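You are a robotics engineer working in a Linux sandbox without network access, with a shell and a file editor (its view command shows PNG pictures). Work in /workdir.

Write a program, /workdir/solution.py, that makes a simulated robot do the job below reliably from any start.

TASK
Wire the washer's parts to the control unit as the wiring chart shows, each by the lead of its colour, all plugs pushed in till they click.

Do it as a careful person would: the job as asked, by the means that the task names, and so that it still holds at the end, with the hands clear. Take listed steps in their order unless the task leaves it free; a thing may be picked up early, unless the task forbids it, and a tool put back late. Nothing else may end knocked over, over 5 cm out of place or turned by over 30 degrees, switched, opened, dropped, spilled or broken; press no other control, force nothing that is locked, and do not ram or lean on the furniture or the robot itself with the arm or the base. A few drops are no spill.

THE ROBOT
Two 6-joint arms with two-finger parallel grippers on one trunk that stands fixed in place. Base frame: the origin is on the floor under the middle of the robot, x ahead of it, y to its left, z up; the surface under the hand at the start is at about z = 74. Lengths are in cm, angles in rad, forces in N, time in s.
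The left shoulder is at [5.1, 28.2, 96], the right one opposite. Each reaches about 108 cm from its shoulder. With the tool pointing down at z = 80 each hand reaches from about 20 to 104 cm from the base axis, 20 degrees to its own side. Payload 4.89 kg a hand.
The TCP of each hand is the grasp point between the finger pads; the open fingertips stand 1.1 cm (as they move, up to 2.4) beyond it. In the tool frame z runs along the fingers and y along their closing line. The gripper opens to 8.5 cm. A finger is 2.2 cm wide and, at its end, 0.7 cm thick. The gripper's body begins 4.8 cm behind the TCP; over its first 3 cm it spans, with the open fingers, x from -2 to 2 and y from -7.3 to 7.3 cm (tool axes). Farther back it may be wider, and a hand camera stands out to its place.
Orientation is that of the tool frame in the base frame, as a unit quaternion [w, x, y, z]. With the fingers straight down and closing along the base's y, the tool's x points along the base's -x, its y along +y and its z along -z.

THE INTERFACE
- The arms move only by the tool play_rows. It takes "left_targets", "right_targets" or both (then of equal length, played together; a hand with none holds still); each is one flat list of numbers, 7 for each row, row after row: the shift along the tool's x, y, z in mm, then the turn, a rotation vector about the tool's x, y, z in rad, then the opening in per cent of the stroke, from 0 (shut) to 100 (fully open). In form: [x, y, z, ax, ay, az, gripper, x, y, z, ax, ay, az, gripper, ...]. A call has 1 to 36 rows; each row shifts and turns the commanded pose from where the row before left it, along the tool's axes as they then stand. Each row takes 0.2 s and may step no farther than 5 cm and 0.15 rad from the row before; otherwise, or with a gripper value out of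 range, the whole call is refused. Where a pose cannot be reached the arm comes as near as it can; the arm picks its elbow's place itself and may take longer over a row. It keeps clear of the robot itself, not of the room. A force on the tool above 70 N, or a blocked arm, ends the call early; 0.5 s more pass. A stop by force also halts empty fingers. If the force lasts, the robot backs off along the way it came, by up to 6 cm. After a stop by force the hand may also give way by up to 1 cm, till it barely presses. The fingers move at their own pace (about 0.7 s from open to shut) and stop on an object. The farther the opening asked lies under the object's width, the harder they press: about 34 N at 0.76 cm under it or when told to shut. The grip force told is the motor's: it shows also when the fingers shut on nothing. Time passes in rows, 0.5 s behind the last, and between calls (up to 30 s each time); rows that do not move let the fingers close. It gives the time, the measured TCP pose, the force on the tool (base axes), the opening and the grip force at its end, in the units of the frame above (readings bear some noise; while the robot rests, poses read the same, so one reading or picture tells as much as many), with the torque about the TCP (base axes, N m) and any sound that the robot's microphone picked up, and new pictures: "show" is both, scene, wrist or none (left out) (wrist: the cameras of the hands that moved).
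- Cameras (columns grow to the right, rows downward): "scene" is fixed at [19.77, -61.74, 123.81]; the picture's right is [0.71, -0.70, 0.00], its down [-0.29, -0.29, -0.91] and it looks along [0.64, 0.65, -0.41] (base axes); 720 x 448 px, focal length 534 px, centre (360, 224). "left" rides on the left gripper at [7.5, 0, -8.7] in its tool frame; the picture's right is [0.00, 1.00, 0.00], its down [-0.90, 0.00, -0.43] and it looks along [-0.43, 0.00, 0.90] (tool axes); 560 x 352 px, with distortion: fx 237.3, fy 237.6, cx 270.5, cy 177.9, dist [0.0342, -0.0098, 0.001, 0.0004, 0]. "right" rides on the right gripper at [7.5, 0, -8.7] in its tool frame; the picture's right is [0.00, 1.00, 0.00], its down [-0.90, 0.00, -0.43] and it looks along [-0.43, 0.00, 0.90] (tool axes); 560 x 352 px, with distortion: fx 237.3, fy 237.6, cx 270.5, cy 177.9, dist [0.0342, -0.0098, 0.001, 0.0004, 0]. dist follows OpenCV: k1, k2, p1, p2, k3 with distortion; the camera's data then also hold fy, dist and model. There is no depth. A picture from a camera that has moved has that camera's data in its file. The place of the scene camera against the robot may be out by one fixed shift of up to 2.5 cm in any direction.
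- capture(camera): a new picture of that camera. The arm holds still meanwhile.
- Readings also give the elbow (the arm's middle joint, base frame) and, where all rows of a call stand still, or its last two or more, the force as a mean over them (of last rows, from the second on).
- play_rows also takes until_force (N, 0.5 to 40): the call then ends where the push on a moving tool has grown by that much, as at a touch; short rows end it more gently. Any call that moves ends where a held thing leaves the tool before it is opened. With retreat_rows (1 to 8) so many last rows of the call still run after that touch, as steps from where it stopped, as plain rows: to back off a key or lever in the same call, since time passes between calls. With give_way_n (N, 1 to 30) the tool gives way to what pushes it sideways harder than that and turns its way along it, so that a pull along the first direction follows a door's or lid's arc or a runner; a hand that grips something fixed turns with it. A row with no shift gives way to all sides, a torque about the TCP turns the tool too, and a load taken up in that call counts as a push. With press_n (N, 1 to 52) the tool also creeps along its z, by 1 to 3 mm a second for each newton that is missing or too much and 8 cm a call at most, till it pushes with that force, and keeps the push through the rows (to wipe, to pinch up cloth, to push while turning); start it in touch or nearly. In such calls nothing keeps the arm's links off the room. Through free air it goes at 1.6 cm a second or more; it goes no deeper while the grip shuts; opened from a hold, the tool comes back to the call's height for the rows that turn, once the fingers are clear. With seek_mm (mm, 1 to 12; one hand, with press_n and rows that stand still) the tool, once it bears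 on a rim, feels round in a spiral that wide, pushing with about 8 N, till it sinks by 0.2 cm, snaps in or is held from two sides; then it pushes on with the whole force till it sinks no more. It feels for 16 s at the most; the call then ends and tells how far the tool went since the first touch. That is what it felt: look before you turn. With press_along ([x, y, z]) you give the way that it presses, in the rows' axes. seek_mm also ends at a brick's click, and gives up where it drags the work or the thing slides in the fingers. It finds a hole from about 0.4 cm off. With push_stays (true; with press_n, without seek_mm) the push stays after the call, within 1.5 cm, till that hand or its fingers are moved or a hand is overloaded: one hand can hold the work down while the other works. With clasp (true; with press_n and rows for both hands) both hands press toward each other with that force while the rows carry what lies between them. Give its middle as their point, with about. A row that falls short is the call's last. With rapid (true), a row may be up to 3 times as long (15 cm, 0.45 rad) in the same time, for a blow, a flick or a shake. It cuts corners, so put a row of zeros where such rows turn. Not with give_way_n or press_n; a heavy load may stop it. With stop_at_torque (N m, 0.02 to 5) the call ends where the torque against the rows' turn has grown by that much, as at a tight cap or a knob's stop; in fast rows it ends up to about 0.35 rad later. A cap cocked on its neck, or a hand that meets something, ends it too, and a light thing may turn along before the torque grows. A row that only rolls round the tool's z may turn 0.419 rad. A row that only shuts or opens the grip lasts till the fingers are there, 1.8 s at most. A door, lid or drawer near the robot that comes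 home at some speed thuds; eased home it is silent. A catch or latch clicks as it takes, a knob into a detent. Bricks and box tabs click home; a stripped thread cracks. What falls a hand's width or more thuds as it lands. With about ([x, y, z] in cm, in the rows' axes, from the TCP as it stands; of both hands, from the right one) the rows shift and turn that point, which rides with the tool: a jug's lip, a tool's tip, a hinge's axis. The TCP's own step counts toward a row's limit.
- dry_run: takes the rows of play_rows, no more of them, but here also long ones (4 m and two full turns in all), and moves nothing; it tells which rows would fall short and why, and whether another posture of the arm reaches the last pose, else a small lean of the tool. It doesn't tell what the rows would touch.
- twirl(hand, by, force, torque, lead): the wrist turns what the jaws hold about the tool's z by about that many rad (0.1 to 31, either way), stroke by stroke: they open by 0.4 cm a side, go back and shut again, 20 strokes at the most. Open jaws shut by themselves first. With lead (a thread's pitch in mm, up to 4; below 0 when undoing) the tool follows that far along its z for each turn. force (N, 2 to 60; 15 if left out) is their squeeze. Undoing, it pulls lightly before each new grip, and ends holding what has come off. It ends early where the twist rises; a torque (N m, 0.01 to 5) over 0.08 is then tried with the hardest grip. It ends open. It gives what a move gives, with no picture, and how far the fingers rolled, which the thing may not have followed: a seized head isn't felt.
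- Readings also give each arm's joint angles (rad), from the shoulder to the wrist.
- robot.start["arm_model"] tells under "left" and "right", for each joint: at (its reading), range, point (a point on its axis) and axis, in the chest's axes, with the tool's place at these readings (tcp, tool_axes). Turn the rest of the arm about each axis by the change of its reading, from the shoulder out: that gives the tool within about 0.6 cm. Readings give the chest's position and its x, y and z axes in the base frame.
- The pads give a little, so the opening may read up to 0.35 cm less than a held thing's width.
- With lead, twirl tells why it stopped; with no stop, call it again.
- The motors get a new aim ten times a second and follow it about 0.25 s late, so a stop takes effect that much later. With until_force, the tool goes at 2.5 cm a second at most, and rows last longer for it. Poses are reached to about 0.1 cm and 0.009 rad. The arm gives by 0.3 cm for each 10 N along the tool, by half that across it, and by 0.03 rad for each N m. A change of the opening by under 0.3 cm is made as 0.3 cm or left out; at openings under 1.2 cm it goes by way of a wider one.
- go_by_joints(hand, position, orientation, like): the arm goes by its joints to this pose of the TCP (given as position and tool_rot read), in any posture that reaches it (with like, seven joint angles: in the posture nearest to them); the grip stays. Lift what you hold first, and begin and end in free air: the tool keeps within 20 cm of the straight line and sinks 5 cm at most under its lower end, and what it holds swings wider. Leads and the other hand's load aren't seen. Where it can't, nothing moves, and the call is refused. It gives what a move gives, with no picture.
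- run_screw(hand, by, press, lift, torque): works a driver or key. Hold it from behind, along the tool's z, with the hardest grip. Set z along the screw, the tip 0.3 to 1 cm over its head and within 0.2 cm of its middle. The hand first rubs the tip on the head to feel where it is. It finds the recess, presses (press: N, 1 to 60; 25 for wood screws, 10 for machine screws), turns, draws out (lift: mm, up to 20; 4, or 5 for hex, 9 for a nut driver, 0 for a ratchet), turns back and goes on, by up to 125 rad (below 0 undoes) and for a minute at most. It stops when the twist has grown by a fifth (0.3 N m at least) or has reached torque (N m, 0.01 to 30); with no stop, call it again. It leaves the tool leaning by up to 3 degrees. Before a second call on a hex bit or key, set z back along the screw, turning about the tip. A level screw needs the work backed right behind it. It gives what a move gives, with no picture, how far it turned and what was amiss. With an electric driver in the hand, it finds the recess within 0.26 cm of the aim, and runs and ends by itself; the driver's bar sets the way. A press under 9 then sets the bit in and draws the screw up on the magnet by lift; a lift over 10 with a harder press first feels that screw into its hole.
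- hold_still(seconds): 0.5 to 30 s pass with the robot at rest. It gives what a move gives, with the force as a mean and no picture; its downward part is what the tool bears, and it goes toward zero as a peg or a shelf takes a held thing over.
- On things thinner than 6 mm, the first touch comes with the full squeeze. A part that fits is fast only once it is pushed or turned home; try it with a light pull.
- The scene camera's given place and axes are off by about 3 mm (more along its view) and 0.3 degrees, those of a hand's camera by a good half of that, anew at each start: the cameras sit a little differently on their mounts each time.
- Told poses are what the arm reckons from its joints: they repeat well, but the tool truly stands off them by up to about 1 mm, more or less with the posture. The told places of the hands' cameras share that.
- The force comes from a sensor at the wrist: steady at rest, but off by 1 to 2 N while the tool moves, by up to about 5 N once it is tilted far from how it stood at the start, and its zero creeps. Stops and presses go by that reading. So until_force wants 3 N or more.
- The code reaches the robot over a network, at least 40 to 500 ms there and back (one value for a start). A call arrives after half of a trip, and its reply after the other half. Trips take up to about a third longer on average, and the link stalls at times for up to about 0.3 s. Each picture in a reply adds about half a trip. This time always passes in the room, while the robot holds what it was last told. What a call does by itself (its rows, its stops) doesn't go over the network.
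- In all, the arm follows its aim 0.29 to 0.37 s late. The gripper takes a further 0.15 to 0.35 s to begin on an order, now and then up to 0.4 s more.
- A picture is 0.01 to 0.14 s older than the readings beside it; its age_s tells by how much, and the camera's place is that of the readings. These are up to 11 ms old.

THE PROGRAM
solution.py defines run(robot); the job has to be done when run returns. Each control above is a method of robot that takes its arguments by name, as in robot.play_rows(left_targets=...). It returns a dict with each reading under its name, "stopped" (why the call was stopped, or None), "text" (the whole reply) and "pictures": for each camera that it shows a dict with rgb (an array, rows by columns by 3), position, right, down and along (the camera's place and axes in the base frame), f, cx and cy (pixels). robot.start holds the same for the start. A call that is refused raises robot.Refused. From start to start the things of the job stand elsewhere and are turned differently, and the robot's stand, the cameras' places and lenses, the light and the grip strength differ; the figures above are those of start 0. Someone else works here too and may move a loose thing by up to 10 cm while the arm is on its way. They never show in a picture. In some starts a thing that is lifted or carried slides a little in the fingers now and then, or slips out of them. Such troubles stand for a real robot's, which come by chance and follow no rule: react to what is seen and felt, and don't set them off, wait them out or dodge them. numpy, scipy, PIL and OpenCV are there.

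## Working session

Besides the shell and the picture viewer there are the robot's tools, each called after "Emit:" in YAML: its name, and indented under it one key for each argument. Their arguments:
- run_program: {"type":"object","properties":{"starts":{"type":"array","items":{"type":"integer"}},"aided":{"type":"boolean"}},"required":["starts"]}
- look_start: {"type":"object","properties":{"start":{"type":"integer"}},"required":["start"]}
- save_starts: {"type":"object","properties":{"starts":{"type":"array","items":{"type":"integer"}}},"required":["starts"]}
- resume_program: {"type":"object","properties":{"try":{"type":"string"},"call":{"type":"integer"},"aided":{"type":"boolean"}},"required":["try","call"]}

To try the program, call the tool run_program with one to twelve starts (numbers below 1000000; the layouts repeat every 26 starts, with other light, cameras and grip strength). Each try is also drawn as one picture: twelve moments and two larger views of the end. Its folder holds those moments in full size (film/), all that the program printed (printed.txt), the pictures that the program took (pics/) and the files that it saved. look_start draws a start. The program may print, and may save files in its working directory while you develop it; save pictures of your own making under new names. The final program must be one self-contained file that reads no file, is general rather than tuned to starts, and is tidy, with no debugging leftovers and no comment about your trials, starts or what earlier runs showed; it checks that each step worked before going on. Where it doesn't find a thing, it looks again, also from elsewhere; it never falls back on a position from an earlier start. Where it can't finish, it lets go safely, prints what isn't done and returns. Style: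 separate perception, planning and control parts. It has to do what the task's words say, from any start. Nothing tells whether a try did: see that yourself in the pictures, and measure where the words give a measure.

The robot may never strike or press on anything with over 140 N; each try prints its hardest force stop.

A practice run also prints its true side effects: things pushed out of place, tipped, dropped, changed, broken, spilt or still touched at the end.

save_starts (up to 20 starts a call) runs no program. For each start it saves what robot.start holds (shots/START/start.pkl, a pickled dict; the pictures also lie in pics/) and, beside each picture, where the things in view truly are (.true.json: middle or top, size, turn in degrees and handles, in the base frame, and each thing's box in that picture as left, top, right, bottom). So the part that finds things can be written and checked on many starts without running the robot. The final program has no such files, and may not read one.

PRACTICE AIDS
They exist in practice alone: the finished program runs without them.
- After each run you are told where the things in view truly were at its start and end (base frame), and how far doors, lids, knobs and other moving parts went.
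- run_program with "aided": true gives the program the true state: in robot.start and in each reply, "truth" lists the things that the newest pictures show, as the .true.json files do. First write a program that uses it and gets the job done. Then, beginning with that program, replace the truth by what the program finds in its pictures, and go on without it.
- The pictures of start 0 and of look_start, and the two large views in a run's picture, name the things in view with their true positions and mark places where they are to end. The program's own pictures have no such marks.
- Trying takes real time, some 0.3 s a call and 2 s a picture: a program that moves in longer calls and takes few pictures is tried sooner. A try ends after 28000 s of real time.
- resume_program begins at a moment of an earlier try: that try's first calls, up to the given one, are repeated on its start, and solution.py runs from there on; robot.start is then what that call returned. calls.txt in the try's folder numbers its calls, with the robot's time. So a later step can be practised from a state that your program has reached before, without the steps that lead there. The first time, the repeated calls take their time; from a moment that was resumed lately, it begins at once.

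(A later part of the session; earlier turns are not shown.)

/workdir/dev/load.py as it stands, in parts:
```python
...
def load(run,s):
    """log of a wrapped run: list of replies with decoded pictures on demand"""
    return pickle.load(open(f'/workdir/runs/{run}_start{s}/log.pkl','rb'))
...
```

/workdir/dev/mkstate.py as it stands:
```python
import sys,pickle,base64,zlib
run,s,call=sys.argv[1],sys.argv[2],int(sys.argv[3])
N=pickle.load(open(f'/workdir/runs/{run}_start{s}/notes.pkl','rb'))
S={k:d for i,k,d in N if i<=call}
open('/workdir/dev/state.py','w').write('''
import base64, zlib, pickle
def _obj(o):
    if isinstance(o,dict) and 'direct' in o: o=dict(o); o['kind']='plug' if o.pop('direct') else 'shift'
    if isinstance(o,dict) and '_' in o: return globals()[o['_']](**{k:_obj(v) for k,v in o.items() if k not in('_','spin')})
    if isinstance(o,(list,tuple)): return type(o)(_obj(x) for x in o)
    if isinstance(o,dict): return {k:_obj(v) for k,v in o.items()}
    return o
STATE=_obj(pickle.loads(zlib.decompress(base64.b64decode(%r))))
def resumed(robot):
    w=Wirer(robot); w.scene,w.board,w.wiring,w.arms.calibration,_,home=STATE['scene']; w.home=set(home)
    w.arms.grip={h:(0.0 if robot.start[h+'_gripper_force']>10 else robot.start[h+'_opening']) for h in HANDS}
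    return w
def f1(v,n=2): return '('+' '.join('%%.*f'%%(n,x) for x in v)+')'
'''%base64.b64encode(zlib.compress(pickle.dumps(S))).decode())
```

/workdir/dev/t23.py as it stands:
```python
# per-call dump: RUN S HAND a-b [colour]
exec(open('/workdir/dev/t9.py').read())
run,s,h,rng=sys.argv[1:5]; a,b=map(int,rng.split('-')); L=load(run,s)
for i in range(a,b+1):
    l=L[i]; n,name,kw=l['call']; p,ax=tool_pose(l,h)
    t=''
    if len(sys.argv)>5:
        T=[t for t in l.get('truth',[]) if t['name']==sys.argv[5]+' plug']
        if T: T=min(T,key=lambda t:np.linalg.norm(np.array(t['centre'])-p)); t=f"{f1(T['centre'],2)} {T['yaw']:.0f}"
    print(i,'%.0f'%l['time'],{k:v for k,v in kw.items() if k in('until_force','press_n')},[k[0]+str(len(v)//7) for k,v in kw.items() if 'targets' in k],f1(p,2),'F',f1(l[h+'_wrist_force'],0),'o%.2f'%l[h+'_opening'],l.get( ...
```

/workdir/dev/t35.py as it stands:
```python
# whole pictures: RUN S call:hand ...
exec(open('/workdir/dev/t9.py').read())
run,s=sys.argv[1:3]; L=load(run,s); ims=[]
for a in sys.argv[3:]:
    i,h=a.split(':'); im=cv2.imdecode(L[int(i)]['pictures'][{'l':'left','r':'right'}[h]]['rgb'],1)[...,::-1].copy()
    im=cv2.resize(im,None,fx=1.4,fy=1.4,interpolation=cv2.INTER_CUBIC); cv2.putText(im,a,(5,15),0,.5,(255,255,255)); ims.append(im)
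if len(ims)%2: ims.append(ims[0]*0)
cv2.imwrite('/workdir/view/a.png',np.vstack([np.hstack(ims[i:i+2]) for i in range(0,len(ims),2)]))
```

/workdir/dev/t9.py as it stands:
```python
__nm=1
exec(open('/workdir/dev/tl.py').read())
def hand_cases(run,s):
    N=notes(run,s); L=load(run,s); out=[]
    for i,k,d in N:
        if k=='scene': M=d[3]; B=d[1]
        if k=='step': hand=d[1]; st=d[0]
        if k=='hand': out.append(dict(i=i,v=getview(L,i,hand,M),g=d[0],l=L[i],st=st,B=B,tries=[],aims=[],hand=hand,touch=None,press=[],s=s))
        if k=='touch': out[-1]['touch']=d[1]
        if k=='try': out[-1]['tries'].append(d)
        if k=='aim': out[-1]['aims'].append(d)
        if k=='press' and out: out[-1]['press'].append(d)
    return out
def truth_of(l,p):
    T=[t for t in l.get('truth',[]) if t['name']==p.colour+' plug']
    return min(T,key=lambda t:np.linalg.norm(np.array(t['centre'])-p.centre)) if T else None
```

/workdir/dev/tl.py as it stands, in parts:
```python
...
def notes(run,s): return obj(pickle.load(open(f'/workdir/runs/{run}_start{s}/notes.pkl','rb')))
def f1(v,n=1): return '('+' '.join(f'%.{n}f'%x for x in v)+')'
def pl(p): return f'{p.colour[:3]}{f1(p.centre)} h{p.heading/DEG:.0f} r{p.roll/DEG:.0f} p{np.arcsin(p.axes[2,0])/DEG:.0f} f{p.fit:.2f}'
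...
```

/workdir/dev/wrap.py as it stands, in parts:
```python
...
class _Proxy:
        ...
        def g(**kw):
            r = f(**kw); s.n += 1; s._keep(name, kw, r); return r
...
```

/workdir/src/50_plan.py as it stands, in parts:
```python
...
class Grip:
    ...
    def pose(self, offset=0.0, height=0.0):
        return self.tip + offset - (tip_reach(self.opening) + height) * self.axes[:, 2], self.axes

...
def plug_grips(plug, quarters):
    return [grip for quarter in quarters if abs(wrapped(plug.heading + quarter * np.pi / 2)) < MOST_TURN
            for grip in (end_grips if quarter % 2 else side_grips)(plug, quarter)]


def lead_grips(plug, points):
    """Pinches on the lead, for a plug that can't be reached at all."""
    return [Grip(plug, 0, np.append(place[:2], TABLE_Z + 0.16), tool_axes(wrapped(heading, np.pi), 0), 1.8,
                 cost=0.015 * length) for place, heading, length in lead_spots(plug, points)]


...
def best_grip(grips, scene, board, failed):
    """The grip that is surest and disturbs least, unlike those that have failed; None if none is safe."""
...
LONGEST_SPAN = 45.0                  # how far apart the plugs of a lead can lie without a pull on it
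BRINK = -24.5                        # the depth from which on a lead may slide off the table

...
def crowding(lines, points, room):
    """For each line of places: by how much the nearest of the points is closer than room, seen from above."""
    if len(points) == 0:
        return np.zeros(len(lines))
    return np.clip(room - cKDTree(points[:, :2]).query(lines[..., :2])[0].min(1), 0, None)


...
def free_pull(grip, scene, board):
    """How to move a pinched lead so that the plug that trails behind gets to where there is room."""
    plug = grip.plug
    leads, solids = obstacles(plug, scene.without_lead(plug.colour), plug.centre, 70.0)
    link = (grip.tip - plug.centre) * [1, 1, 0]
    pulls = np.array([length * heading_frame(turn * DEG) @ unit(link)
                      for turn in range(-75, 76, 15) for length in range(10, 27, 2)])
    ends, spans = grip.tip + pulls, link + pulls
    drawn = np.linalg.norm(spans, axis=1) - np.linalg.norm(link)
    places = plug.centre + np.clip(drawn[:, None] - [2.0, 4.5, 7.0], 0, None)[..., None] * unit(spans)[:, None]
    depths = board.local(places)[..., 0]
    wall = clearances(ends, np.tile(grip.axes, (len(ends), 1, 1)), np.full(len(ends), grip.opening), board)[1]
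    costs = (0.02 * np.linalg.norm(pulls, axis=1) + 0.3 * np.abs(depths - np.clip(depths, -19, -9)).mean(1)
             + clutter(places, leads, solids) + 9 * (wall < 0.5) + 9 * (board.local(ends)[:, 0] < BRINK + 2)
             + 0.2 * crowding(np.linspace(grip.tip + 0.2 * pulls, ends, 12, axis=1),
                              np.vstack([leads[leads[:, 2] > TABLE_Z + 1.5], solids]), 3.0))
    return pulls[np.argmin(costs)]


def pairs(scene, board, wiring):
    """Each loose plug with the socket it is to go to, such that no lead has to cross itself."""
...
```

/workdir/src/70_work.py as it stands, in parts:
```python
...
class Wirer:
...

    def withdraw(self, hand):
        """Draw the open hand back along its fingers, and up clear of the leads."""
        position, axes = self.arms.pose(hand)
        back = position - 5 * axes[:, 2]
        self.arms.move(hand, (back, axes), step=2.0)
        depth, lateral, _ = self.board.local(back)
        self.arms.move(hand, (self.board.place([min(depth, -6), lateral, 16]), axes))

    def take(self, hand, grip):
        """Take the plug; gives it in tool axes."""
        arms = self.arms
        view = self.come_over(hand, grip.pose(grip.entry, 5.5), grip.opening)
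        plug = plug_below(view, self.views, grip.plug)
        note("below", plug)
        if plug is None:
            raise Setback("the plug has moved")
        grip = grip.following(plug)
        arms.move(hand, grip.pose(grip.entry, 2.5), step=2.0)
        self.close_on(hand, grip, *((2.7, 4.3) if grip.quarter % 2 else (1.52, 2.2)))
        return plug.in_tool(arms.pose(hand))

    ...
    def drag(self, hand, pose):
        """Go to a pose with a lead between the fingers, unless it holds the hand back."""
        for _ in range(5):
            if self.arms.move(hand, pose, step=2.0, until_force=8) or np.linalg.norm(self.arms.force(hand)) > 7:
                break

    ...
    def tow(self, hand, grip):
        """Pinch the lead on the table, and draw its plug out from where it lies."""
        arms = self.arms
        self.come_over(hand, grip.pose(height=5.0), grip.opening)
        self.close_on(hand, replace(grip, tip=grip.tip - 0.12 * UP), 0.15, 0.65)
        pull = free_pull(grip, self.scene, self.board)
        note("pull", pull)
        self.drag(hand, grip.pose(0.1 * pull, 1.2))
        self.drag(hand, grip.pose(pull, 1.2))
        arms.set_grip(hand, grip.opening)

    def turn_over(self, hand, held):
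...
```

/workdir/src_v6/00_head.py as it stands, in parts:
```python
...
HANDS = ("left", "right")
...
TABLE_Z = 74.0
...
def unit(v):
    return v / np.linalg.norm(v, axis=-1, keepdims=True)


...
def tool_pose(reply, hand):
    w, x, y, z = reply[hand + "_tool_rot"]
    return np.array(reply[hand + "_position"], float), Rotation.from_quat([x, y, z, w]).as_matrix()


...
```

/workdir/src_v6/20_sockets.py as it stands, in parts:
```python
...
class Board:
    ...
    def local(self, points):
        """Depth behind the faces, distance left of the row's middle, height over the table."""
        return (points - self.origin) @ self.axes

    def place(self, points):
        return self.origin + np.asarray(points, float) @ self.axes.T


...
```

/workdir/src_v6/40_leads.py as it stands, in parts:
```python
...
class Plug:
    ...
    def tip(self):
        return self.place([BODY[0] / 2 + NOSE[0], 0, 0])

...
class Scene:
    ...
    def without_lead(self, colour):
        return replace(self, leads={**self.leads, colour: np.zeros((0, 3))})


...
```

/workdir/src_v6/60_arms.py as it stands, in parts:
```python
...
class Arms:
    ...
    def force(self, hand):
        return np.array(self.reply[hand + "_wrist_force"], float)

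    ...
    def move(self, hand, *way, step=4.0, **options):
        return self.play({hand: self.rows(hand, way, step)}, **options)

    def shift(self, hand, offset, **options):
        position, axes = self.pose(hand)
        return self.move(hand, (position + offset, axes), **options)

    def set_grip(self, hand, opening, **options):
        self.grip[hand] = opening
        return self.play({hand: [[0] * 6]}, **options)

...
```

View /workdir/view/a.png

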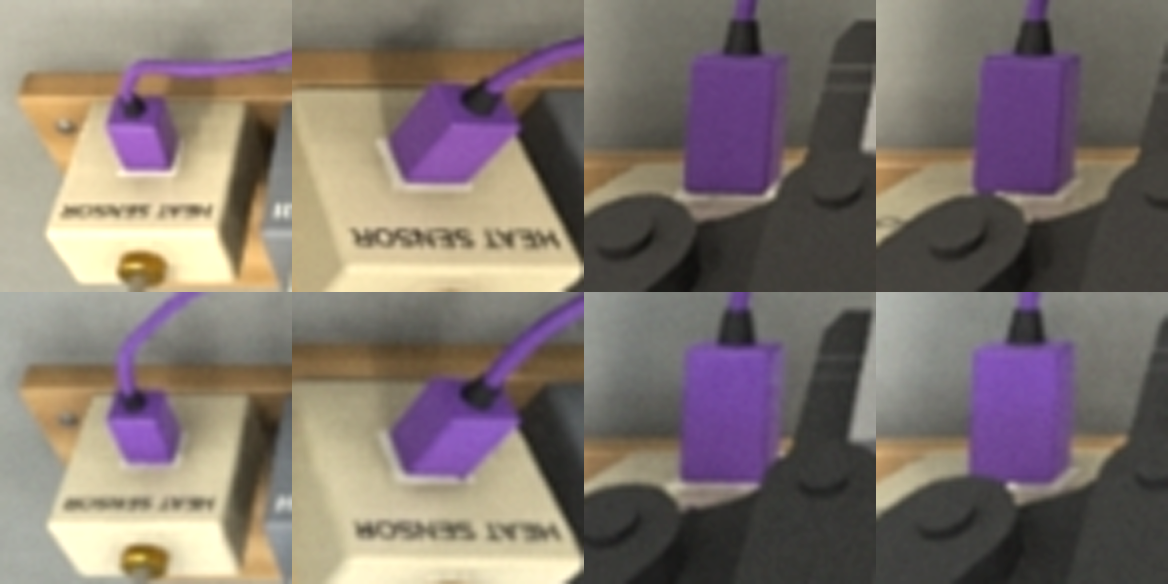

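View /workdir/view/b.png

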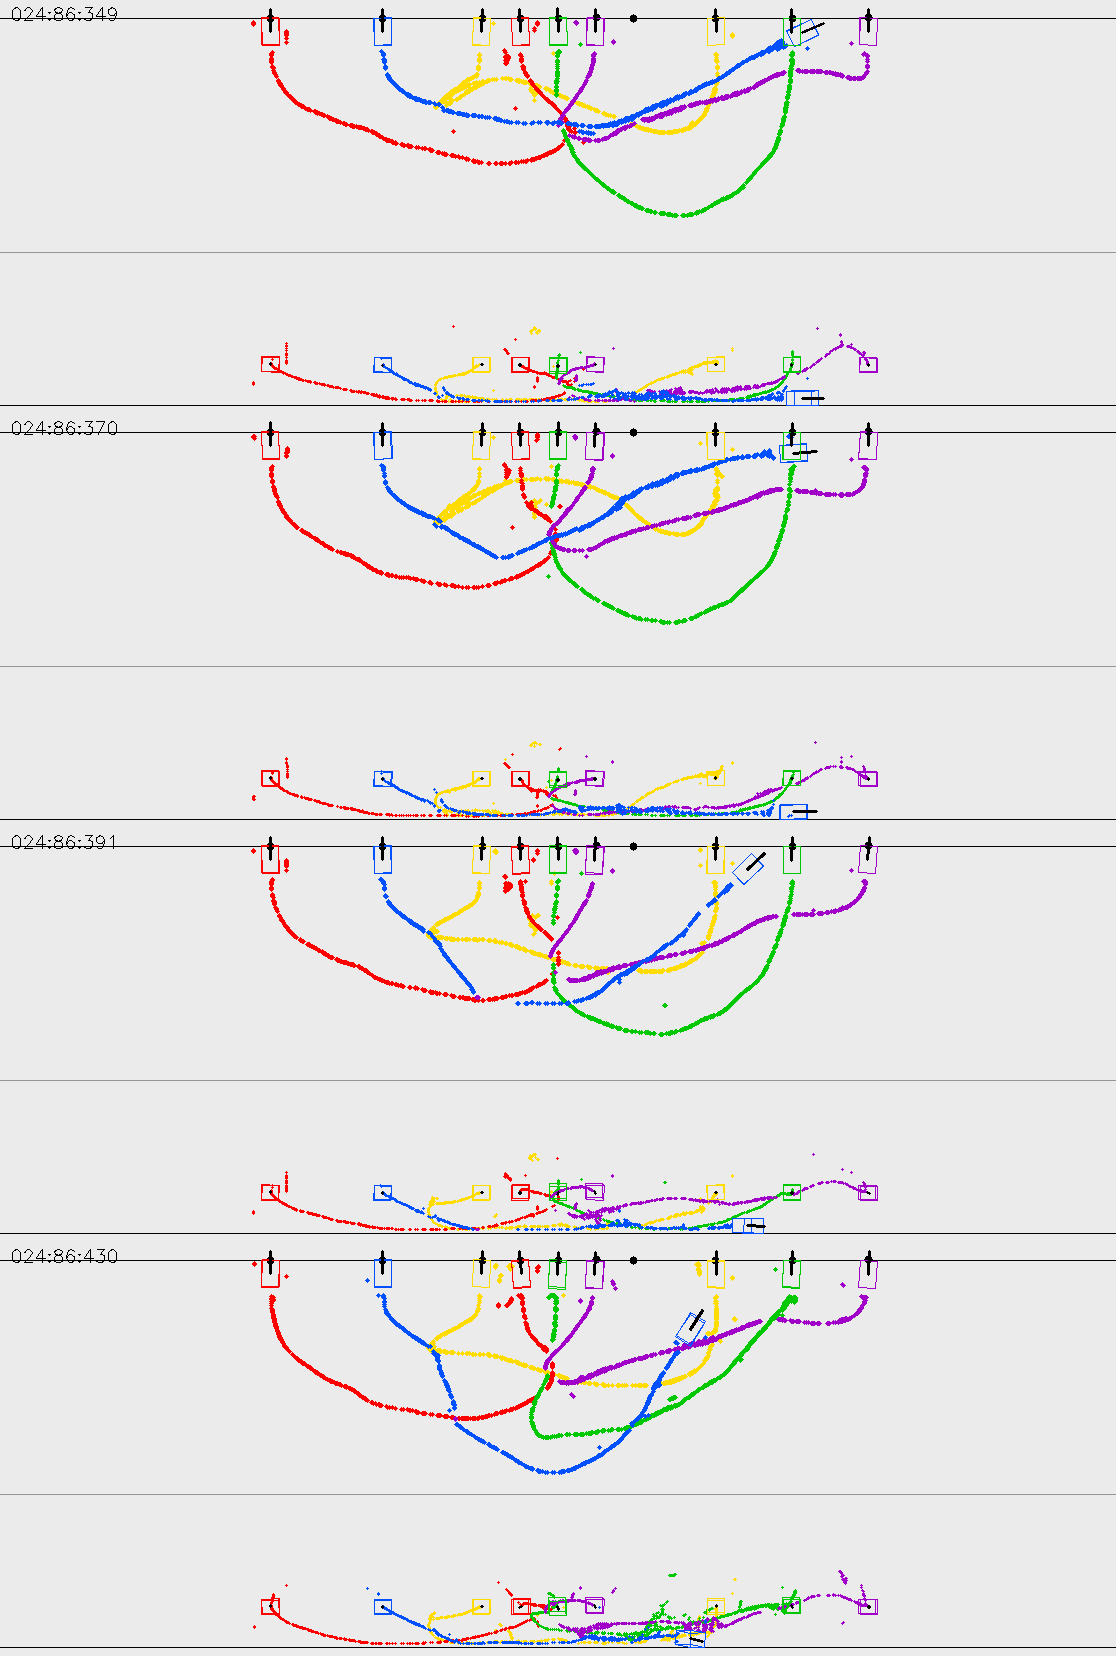

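```bash
cd /workdir; cat > dev/t41.py <<'EOF'
# high forces with the hand away from the sockets
exec(open('/workdir/dev/t9.py').read())
import os
for run in sys.argv[1:]:
  for d0 in sorted(glob.glob(f'/workdir/runs/{run}_*')):
    s=os.path.basename(d0).split('_start')[1]; L=load(run,s); out=[]
    for i,l in enumerate(L):
        for h in HANDS:
            F=np.array(l[h+'_wrist_force']); p,ax=tool_pose(l,h); tip=p+2.4*ax[:,2]
            if np.linalg.norm(F)>9 and not (tip[0]>81.5 and 77.3<tip[2]<79.6): out.append(f'#{i}{h[0]}{f1(p,0)}F{f1(F,0)}o{l[h+"_opening"]:.1f}')
    if out: print(run,s,' '.join(out)[:420])
EOF
python3 dev/t41.py 018 020 023 024; python3 dev/t23.py 024 72 right 308-311 | cut -c1-160;  python3 dev/t35.py 024 72 309:r 309:l
```

```text
018 43 #250r(73 29 76)F(0 3 9)o0.0 #251r(73 28 76)F(0 3 13)o0.0 #252r(73 28 76)F(-0 2 13)o0.0 #253r(73 28 76)F(0 2 13)o0.0 #254r(73 28 76)F(1 2 12)o0.0 #255r(73 28 76)F(0 2 13)o0.0 #256r(73 28 76)F(1 3 12)o0.0 #257r(73 28 76)F(1 2 12)o0.0 #258r(73 28 76)F(0 2 13)o0.0 #259r(73 28 76)F(0 2 12)o0.0 #260r(73 28 76)F(0 2 13)o0.0
020 44 #349l(80 9 84)F(0 13 -4)o1.9 #350l(80 8 81)F(1 11 -2)o1.9 #351l(80 8 81)F(0 10 -1)o1.9 #364l(77 9 84)F(2 10 -3)o1.9 #365l(77 9 84)F(2 10 -3)o1.9
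020 60 #344r(81 -28 79)F(-9 -1 5)o4.2 #345r(81 -28 79)F(-9 -0 5)o4.2 #346r(81 -28 79)F(-8 -0 5)o4.2 #359r(81 -28 79)F(-7 -0 7)o4.2 #361r(81 -28 79)F(-7 1 6)o4.2 #389r(81 -28 79)F(-7 -1 6)o4.2 #390r(81 -28 79)F(-8 -0 5)o4.2 #435r(81 -28 79)F(-7 -1 5)o4.2 #436r(81 -28 79)F(-7 -1 7)o4.2 #449r(81 -29 79)F(-9 -3 9)o4.0 #481r(83 -27 78)F(-13 9 4)o1.9
023 51 #19r(69 -29 89)F(19 9 -14)o1.9
024 72 #307r(67 1 83)F(10 -2 -3)o1.9 #308r(67 0 89)F(28 -8 -19)o2.0
024 83 #274l(82 -4 79)F(-8 -10 9)o1.9
024 86 #383r(74 0 82)F(10 -10 -7)o1.8 #384r(75 -0 89)F(24 -18 -29)o1.6 #417r(69 4 83)F(12 -9 -5)o1.9 #418r(70 4 89)F(32 -21 -26)o1.4
308 722 {} ['r2'] (67.45 0.44 89.25) F (28 -8 -19) o2.05   
309 725 {} ['l10', 'r10'] (75.43 -14.98 89.56) F (0 0 -0) o1.36   
310 727 {} ['l5', 'r5'] (65.01 -20.73 94.95) F (1 1 -0) o1.36   
311 729 {} ['l6', 'r6'] (65.98 -36.64 89.01) F (0 0 0) o1.36   
```

View /workdir/view/a.png

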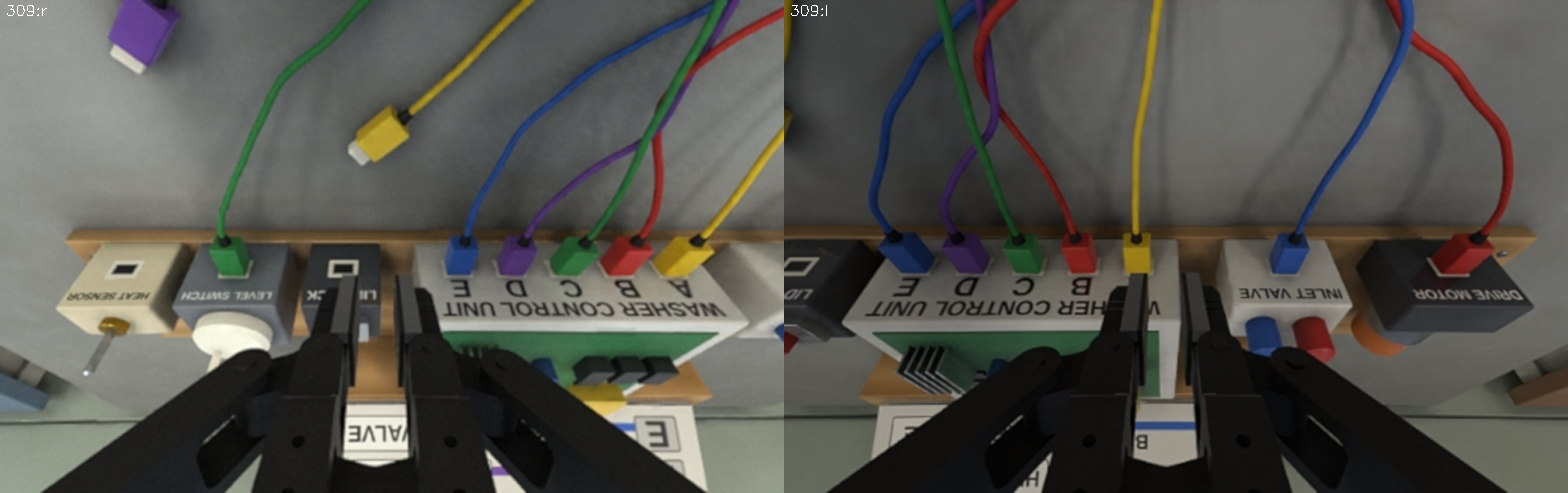

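```bash
cd /workdir && python3 - <<'EOF'
def sub(path, a, b, n=1):
    s=open(path).read(); assert s.count(a)==n,(path,a,s.count(a)); open(path,'w').write(s.replace(a,b))
P,W='src/50_plan.py','src/70_work.py'
sub(P,'''             + 0.2 * crowding(np.linspace(grip.tip + 0.2 * pulls, ends, 12, axis=1),
                              np.vstack([leads[leads[:, 2] > TABLE_Z + 1.5], solids]), 3.0))
''','''             + 0.2 * crowding(np.linspace(grip.tip, ends, 12, axis=1), leads[leads[:, 2] > TABLE_Z + TOW_HEIGHT], 3.0))
''')
sub(P,'''BRINK = -24.5 ''','''TOW_HEIGHT = 6.5                     # a pinched lead is drawn along above the others
BRINK = -24.5 ''')
sub(W,'''        self.drag(hand, grip.pose(0.1 * pull, 1.2))
        self.drag(hand, grip.pose(pull, 1.2))
        arms.set_grip(hand, grip.opening)
''','''        self.drag(hand, grip.pose(height=TOW_HEIGHT))
        self.drag(hand, grip.pose(pull, TOW_HEIGHT))
        arms.set_grip(hand, 3.5)
''')
s=open(W).read(); i=s.index('    def withdraw('); j=s.index('    def take(')
open(W,'w').write(s[:i]+'''    def withdraw(self, hand):
        """Draw the open hand back along its fingers and up clear of the leads, giving way to any that it catches."""
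        arms, given = self.arms, np.zeros(3)
        position, axes = arms.pose(hand)
        back = position - 5 * axes[:, 2]
        depth, lateral, height = self.board.local(back)
        for goal in (back, self.board.place([min(depth, -6), lateral, max(height, 16)])):
            for _ in range(3):
                if arms.move(hand, (goal + given, axes), step=2.5, until_force=7):
                    break
                way = 3 * unit(arms.force(hand) * [1, 1, 0] + 1e-6)
                arms.shift(hand, way, step=1.5, until_force=7)
                given += way

'''+s[j:])
EOF
python3 dev/mkstate.py 024 86 349; dev/build.sh dev/state.py dev/exp_wire.py
```

```text
1705 solution.py
```

Emit:
resume_program:
  try: "024_start86"
  call: 349

```text
start 86: the program ran to its end; ended at 1377 s after 224 calls; force stops 0; side effects: none; picture: runs/025_start86/film.png
truly, at the start (base frame, cm): red lead middle [67.3, 4.1, 74.3]; red plug middle [63.9, 31.9, 74.8], turned 17.0 degrees; red plug middle [69.6, -23.9, 74.8], turned -174.0 degrees; blue lead middle [79.4, 9.3, 74.4]; blue plug middle [76.5, 37.2, 74.8], turned -2.0 degrees; blue plug middle [84.9, -18.2, 74.8], turned -172.0 degrees; yellow lead middle [79.9, 1.2, 74.4]; yellow plug middle [81.5, 29.1, 74.8], turned -2.0 degrees; yellow plug middle [79.1, -26.7, 74.8], turned -175.0 degrees; green lead middle [65.8, -4.4, 74.3]; green plug middle [62.9, 23.5, 74.8], turned 8.0 degrees; green plug middle [68.0, -32.5, 74.8], turned -176.0 degrees; purple lead middle [77.7, 2.1, 74.3]; purple plug middle [73.8, 29.8, 74.8], turned 11.0 degrees; purple plug middle [83.4, -25.1, 74.8], turned -173.0 degrees
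truly, at the end (base frame, cm): red lead middle [72.8, 16.2, 76.1]; red plug middle [85.0, 32.0, 78.5], turned -89.0 degrees; red plug middle [85.0, 4.2, 78.5], turned -90.0 degrees; blue lead middle [76.2, 4.1, 77.3]; blue plug middle [84.9, 19.4, 78.5], turned -87.0 degrees; blue plug middle [85.0, -8.4, 78.5], turned -90.0 degrees; yellow lead middle [78.1, -1.3, 75.5]; yellow plug middle [84.9, 8.5, 78.5], turned -92.0 degrees; yellow plug middle [84.9, -17.6, 78.4], turned 93.0 degrees; green lead middle [72.9, -9.7, 76.3]; green plug middle [85.0, 0.0, 78.5], turned -91.0 degrees; green plug middle [85.0, -26.0, 78.5], turned -91.0 degrees; purple lead middle [78.5, -12.6, 77.3]; purple plug middle [85.0, -4.2, 78.5], turned -90.0 degrees
blue plug: the fingers met something
blue plug: the fingers closed to 0.20 cm
blue plug: the fingers met something
blue plug: the fingers met something
blue plug: the fingers met something
blue plug: the fingers closed to 0.00 cm
[]
```

```bash
cd /workdir; python3 dev/tl.py 025 86 | cut -c1-220; python3 dev/t23.py 025 86 right 11-22 | cut -c1-130; python3 dev/t41.py 025
```

```text
== 86
#7 1+9/9 R blu(84.3 -27.2 74.8) h-65 r-2 p-0 f0.76 ->tow q0 c1.83 (-12.1 -0.6 -0.6) o1.8 e0 z(0 0) !!setback ('the fingers met something',)
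#21 1+9/9 R blu(84.3 -27.3 74.8) h-65 r-2 p-0 f0.78 ->tow q0 c1.13 (-25.2 0.7 -0.7) o1.8 e0 z(0 0) !!pull (array([-8.83, 20.15,  0.  ]),)
#43 1+9/9 R blu(83.2 -16.3 75.5) h-43 r25 p-17 f0.62 ->6 q0 c2.85 (-1.2 0.0 -0.1) o2.9 e-1 z(-2 25) !!setback ('the fingers closed to 0.20 cm',)
#60 1+9/9 R blu(83.9 -20.4 75.0) h-47 r88 p-0 f0.88 ->6 q0 c4.07 (-1.2 0.1 0.0) o2.8 e-4 z(15 14) !!setback ('the fingers met something',)
#76 1+9/9 R blu(84.1 -21.7 74.9) h-59 r87 p0 f0.69 ->tow q0 c2.01 (-23.7 -0.7 -0.7) o1.8 e0 z(0 0) !!pull (array([-6.09, 23.21,  0.  ]),)
#99 1+9/9 R blu(84.0 -12.5 74.8) h-66 r-0 p1 f0.76 ->shift q1 c3.55 (0.0 -0.5 0.4) o3.9 e0 z(-0 20) !!setback ('the fingers met something',)
#114 1+9/9 R blu(84.0 -12.5 74.8) h-66 r-0 p1 f0.76 ->shift q1 c3.50 (0.4 -0.4 0.1) o5.1 e0 z(4 20) !!setback ('the fingers met something',)
#129 1+9/9 R blu(84.0 -12.6 74.8) h-66 r-0 p1 f0.77 ->shift q1 c3.82 (-0.0 -0.2 0.5) o4.1 e0 z(4 20) !!setback ('the fingers closed to 0.00 cm',)
#145 1+9/9 R blu(84.6 -11.1 74.8) h-74 r-1 p0 f0.82 ->shift q1 c0.60 (-0.1 -0.6 0.3) o4.1 e0 z(6 31) spot(72.5 -9.2) z(0.53 0.14 -0.84)
#163 1+9/9 R blu(72.6 -11.1 75.4) h-98 r28 p-6 f0.88 ->6 q0 c0.05 (-0.3 0.0 -0.1) o2.9 e0 z(2 28) |hand (0.05 -0.04) (0 0) s(0.00 -0.01) |t(0.03 -0.03) 0 | (0.57 0.02 0.09)(-0 -0 -0) |P12.8 0.45 click
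#191 0+10/10 !!push (5,) |P52.7 0.81 NO
#223 0+10/10
11 895 {'until_force': 6} ['r6'] (78.70 -16.46 77.27) F (0 -0 2) o1.76  stopped in row 6 (right hand): the force on the tool chang
12 896 {} ['r1'] (78.65 -16.49 77.29) F (1 -0 2) o1.76   
13 899 {'until_force': 7} ['r3'] (78.55 -16.50 82.13) F (-0 1 -1) o1.76   
14 903 {'until_force': 7} ['r4'] (78.69 -16.47 90.02) F (-0 1 -2) o1.76   
15 906 {} ['l11', 'r11'] (75.97 -15.80 89.05) F (1 0 -1) o1.29   
16 908 {} ['l5', 'r5'] (65.01 -20.66 94.95) F (1 1 -1) o1.29   
17 910 {} ['l6', 'r6'] (66.02 -36.72 89.03) F (0 1 -1) o1.29   
18 912 {} ['l6', 'r6'] (72.04 -50.62 89.05) F (0 1 -1) o1.29   
19 914 {} ['l9', 'r9'] (82.99 -36.69 88.97) F (-2 -0 -0) o1.29   
20 917 {} ['l4', 'r4'] (82.98 -28.74 89.00) F (-2 0 0) o1.29   
21 918 {} ['l6', 'r6'] (82.92 -27.74 88.97) F (-1 -1 0) o1.29   
22 922 {} ['l7'] (82.90 -27.77 88.97) F (-2 0 -0) o1.29   
025 86 #50r(81 -16 77)F(-11 -3 -2)o0.2
```

```bash
cd /workdir; cat > dev/t28.py <<'EOF'
# options for wall plugs: RUN:S:a-b
exec(open('/workdir/dev/t9.py').read())
for a in sys.argv[1:]:
    run,s,rng=a.split(':'); lo,hi=map(int,rng.split('-')); N=notes(run,s); print(a)
    for (i,k,d),(i2,k2,d2) in zip(N,N[1:]):
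        if k=='scene' and lo<=i<=hi and k2=='step':
            sc,B,W=d[:3]; st=d2[0]; line=f'#{i} did {st.kind}{st.socket} {st.cost:.2f} |'
            for plug,index in pairs(sc,B,W):
                if plug.centre[0]>81:
                    c=lambda g:'-' if g is None else '%.2f'%g.cost
                    line+=f' {pl(plug)[:26]} S{c(best_grip(plug_grips(plug,[0]),sc,B,[]))} E{c(best_grip(plug_grips(plug,range(4)),sc,B,[]))} T{c(best_grip(lead_grips(plug,sc.leads[plug.colour]),sc.without_lead(plug.colour),B,[]))};'
            print(line)
EOF
python3 dev/t28.py 020:60:90-340 024:86:90-349 024:72:150-296 020:57:200-324
```

```text
020:60:90-340
#99 did plug1 0.25 | yel(81.5 28.6 74.9) h88 r- S0.29 E0.06 T4.00; pur(83.2 -29.5 75.0) h-73  S- E0.06 T0.33; blu(84.8 -17.8 74.9) h-83  S- E0.22 T0.35;
#127 did plug2 0.30 | yel(81.5 28.6 74.8) h88 r1 S0.30 E0.06 T3.96; pur(83.2 -29.5 75.0) h-73  S- E0.06 T0.70; blu(85.0 -20.7 74.8) h-87  S- E0.20 T0.43;
#156 did plug0 0.02 | pur(83.7 -30.7 75.0) h-76  S- E0.06 T1.88; blu(84.5 -24.6 74.8) h-69  S- E0.72 T0.32;
#184 did shift9 0.86 | pur(83.7 -30.7 75.0) h-76  S- E0.06 T1.89; blu(84.5 -24.5 74.8) h-69  S- E0.77 T0.34;
#202 did plug9 0.66 | blu(84.0 -26.1 74.8) h-55  S- E1.97 T0.41;
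#243 did shift8 -0.02 | blu(84.1 -26.8 74.8) h-57  S- E2.19 T0.10;
#261 did shift7 0.86 | blu(84.2 -26.9 74.9) h-59  S- E1.79 T0.11;
#279 did plug7 0.66 | blu(84.2 -27.0 74.8) h-60  S- E2.19 T0.11;
#311 did plug8 2.27 | blu(84.2 -27.0 74.8) h-59  S- E2.18 T0.35;
#340 did shift6 3.80 | blu(84.2 -27.0 74.8) h-59  S- E3.00 T0.44;
024:86:90-349
#98 did plug1 0.26 | yel(81.5 28.6 74.8) h87 r0 S0.29 E0.06 T5.40; pur(83.6 -30.5 74.9) h-76  S- E0.06 T0.36; blu(84.8 -17.7 74.9) h-83  S- E0.23 T0.35;
#127 did plug2 0.37 | yel(81.5 28.6 74.8) h88 r- S0.37 E0.06 T-; pur(83.7 -30.5 74.9) h-76  S- E0.06 T0.36; blu(85.0 -20.7 74.8) h-89  S- E0.22 T0.42;
#156 did plug0 0.04 | pur(84.0 -31.6 74.9) h-84  S- E0.06 T1.45; blu(84.9 -23.4 74.8) h-83  S- E1.45 T1.29;
#184 did shift9 0.51 | pur(84.1 -31.7 74.9) h-83  S- E0.06 T1.95; blu(84.8 -24.5 74.8) h-81  S- E1.52 T0.63;
#202 did plug7 0.55 | blu(84.4 -25.9 74.8) h-67  S- E0.38 T1.04;
#244 did shift6 0.94 | blu(84.2 -27.2 74.8) h-60  S- E0.49 T1.68;
#261 did plug9 1.10 | blu(84.2 -26.5 74.8) h-63  S- E0.43 T0.94;
#303 did shift8 -0.03 | blu(84.3 -27.2 74.8) h-65  S- E2.14 T1.83;
#321 did plug8 2.25 | blu(84.3 -27.2 74.8) h-65  S- E2.14 T1.83;
#349 did tow6 2.96 | blu(84.3 -27.2 74.8) h-64  S- E3.98 T1.56;
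024:72:150-296
#163 did plug6 0.00 | yel(84.8 -35.1 74.7) h-84  S- E1.55 T0.24; blu(84.4 42.1 74.7) h94 r- S- E0.10 T-;
#193 did plug8 0.26 | yel(84.9 -35.1 74.7) h-84  S- E1.56 T0.24; blu(84.6 38.7 74.7) h80 r0 S- E0.06 T0.31;
#221 did shift1 0.51 | yel(84.8 -35.1 74.7) h-84  S- E1.00 T0.24; blu(84.6 38.7 74.7) h80 r0 S- E0.06 T0.31;
#239 did plug1 0.26 | yel(84.9 -35.1 74.7) h-84  S- E1.22 T0.24;
#268 did plug0 0.25 | yel(84.9 -35.1 74.7) h-84  S- E1.77 T0.24;
#296 did tow7 1.64 | yel(84.8 -35.0 74.7) h-84  S- E1.50 T0.24;
020:57:200-324
#208 did plug1 0.82 | yel(83.7 -31.2 74.8) h-76  S- E2.49 T1.45; red(82.8 -13.8 74.9) h-73  S2.27 E0.50 T0.41;
#237 did plug3 0.93 | yel(83.8 -32.0 74.8) h-78  S- E2.49 T2.01; red(83.0 -14.7 74.9) h-67  S0.93 E0.18 T0.29;
#268 did plug6 0.02 | yel(84.4 -33.2 74.8) h-76  S- E5.07 T0.20;
#296 did plug8 1.64 | yel(84.4 -33.2 74.8) h-73  S- E5.07 T0.18;
#324 did shift7 5.87 | yel(84.4 -33.2 74.8) h-73  S- E5.07 T0.18;
```

```bash
cd /workdir; ls; ls src dev; wc -l src/*.py; cat dev/build.sh
```

```text
__pycache__
dev
pics
runs
shots
solution.py
src
src_v1
src_v2
src_v3
src_v4
src_v5
src_v6
start0
view
dev:
build.sh
e1.py
e2.py
e3.py
e4.py
e5.py
exp.py
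exp_press.py
exp_wire.py
exp_wire1.py
geo.py
hand009.pkl
ik.py
lib0.py
load.py
mkstate.py
montage.py
state.py
t1.py
t10.py
t11.py
t12.py
t13.py
t14.py
t15.py
t16.py
t17.py
t18.py
t19.py
t2.py
t20.py
t21.py
t22.py
t23.py
t24.py
t25.py
t26.py
t27.py
t28.py
t29.py
t3.py
t30.py
t31.py
t32.py
t33.py
t34.py
t35.py
t36.py
t37.py
t38.py
t39.py
t4.py
t40.py
t41.py
t5.py
t6.py
t7.py
t8.py
t9.py
tl.py
wrap.py

src:
00_head.py
10_camera.py
20_sockets.py
25_colour.py
30_chart.py
40_leads.py
50_plan.py
60_arms.py
70_work.py
   69 src/00_head.py
  134 src/10_camera.py
  138 src/20_sockets.py
   28 src/25_colour.py
  114 src/30_chart.py
  362 src/40_leads.py
  280 src/50_plan.py
   70 src/60_arms.py
  456 src/70_work.py
 1651 total
#!/bin/bash
# usage: build.sh [extra files...]   (no arguments: the final file, without note() lines)
cd /workdir
if [ $# -eq 0 ]; then cat src/*.py | grep -v '^ *note(' > solution.py; else cat src/*.py "$@" dev/wrap.py > solution.py; fi
python3 -m py_compile solution.py && wc -l solution.py
```

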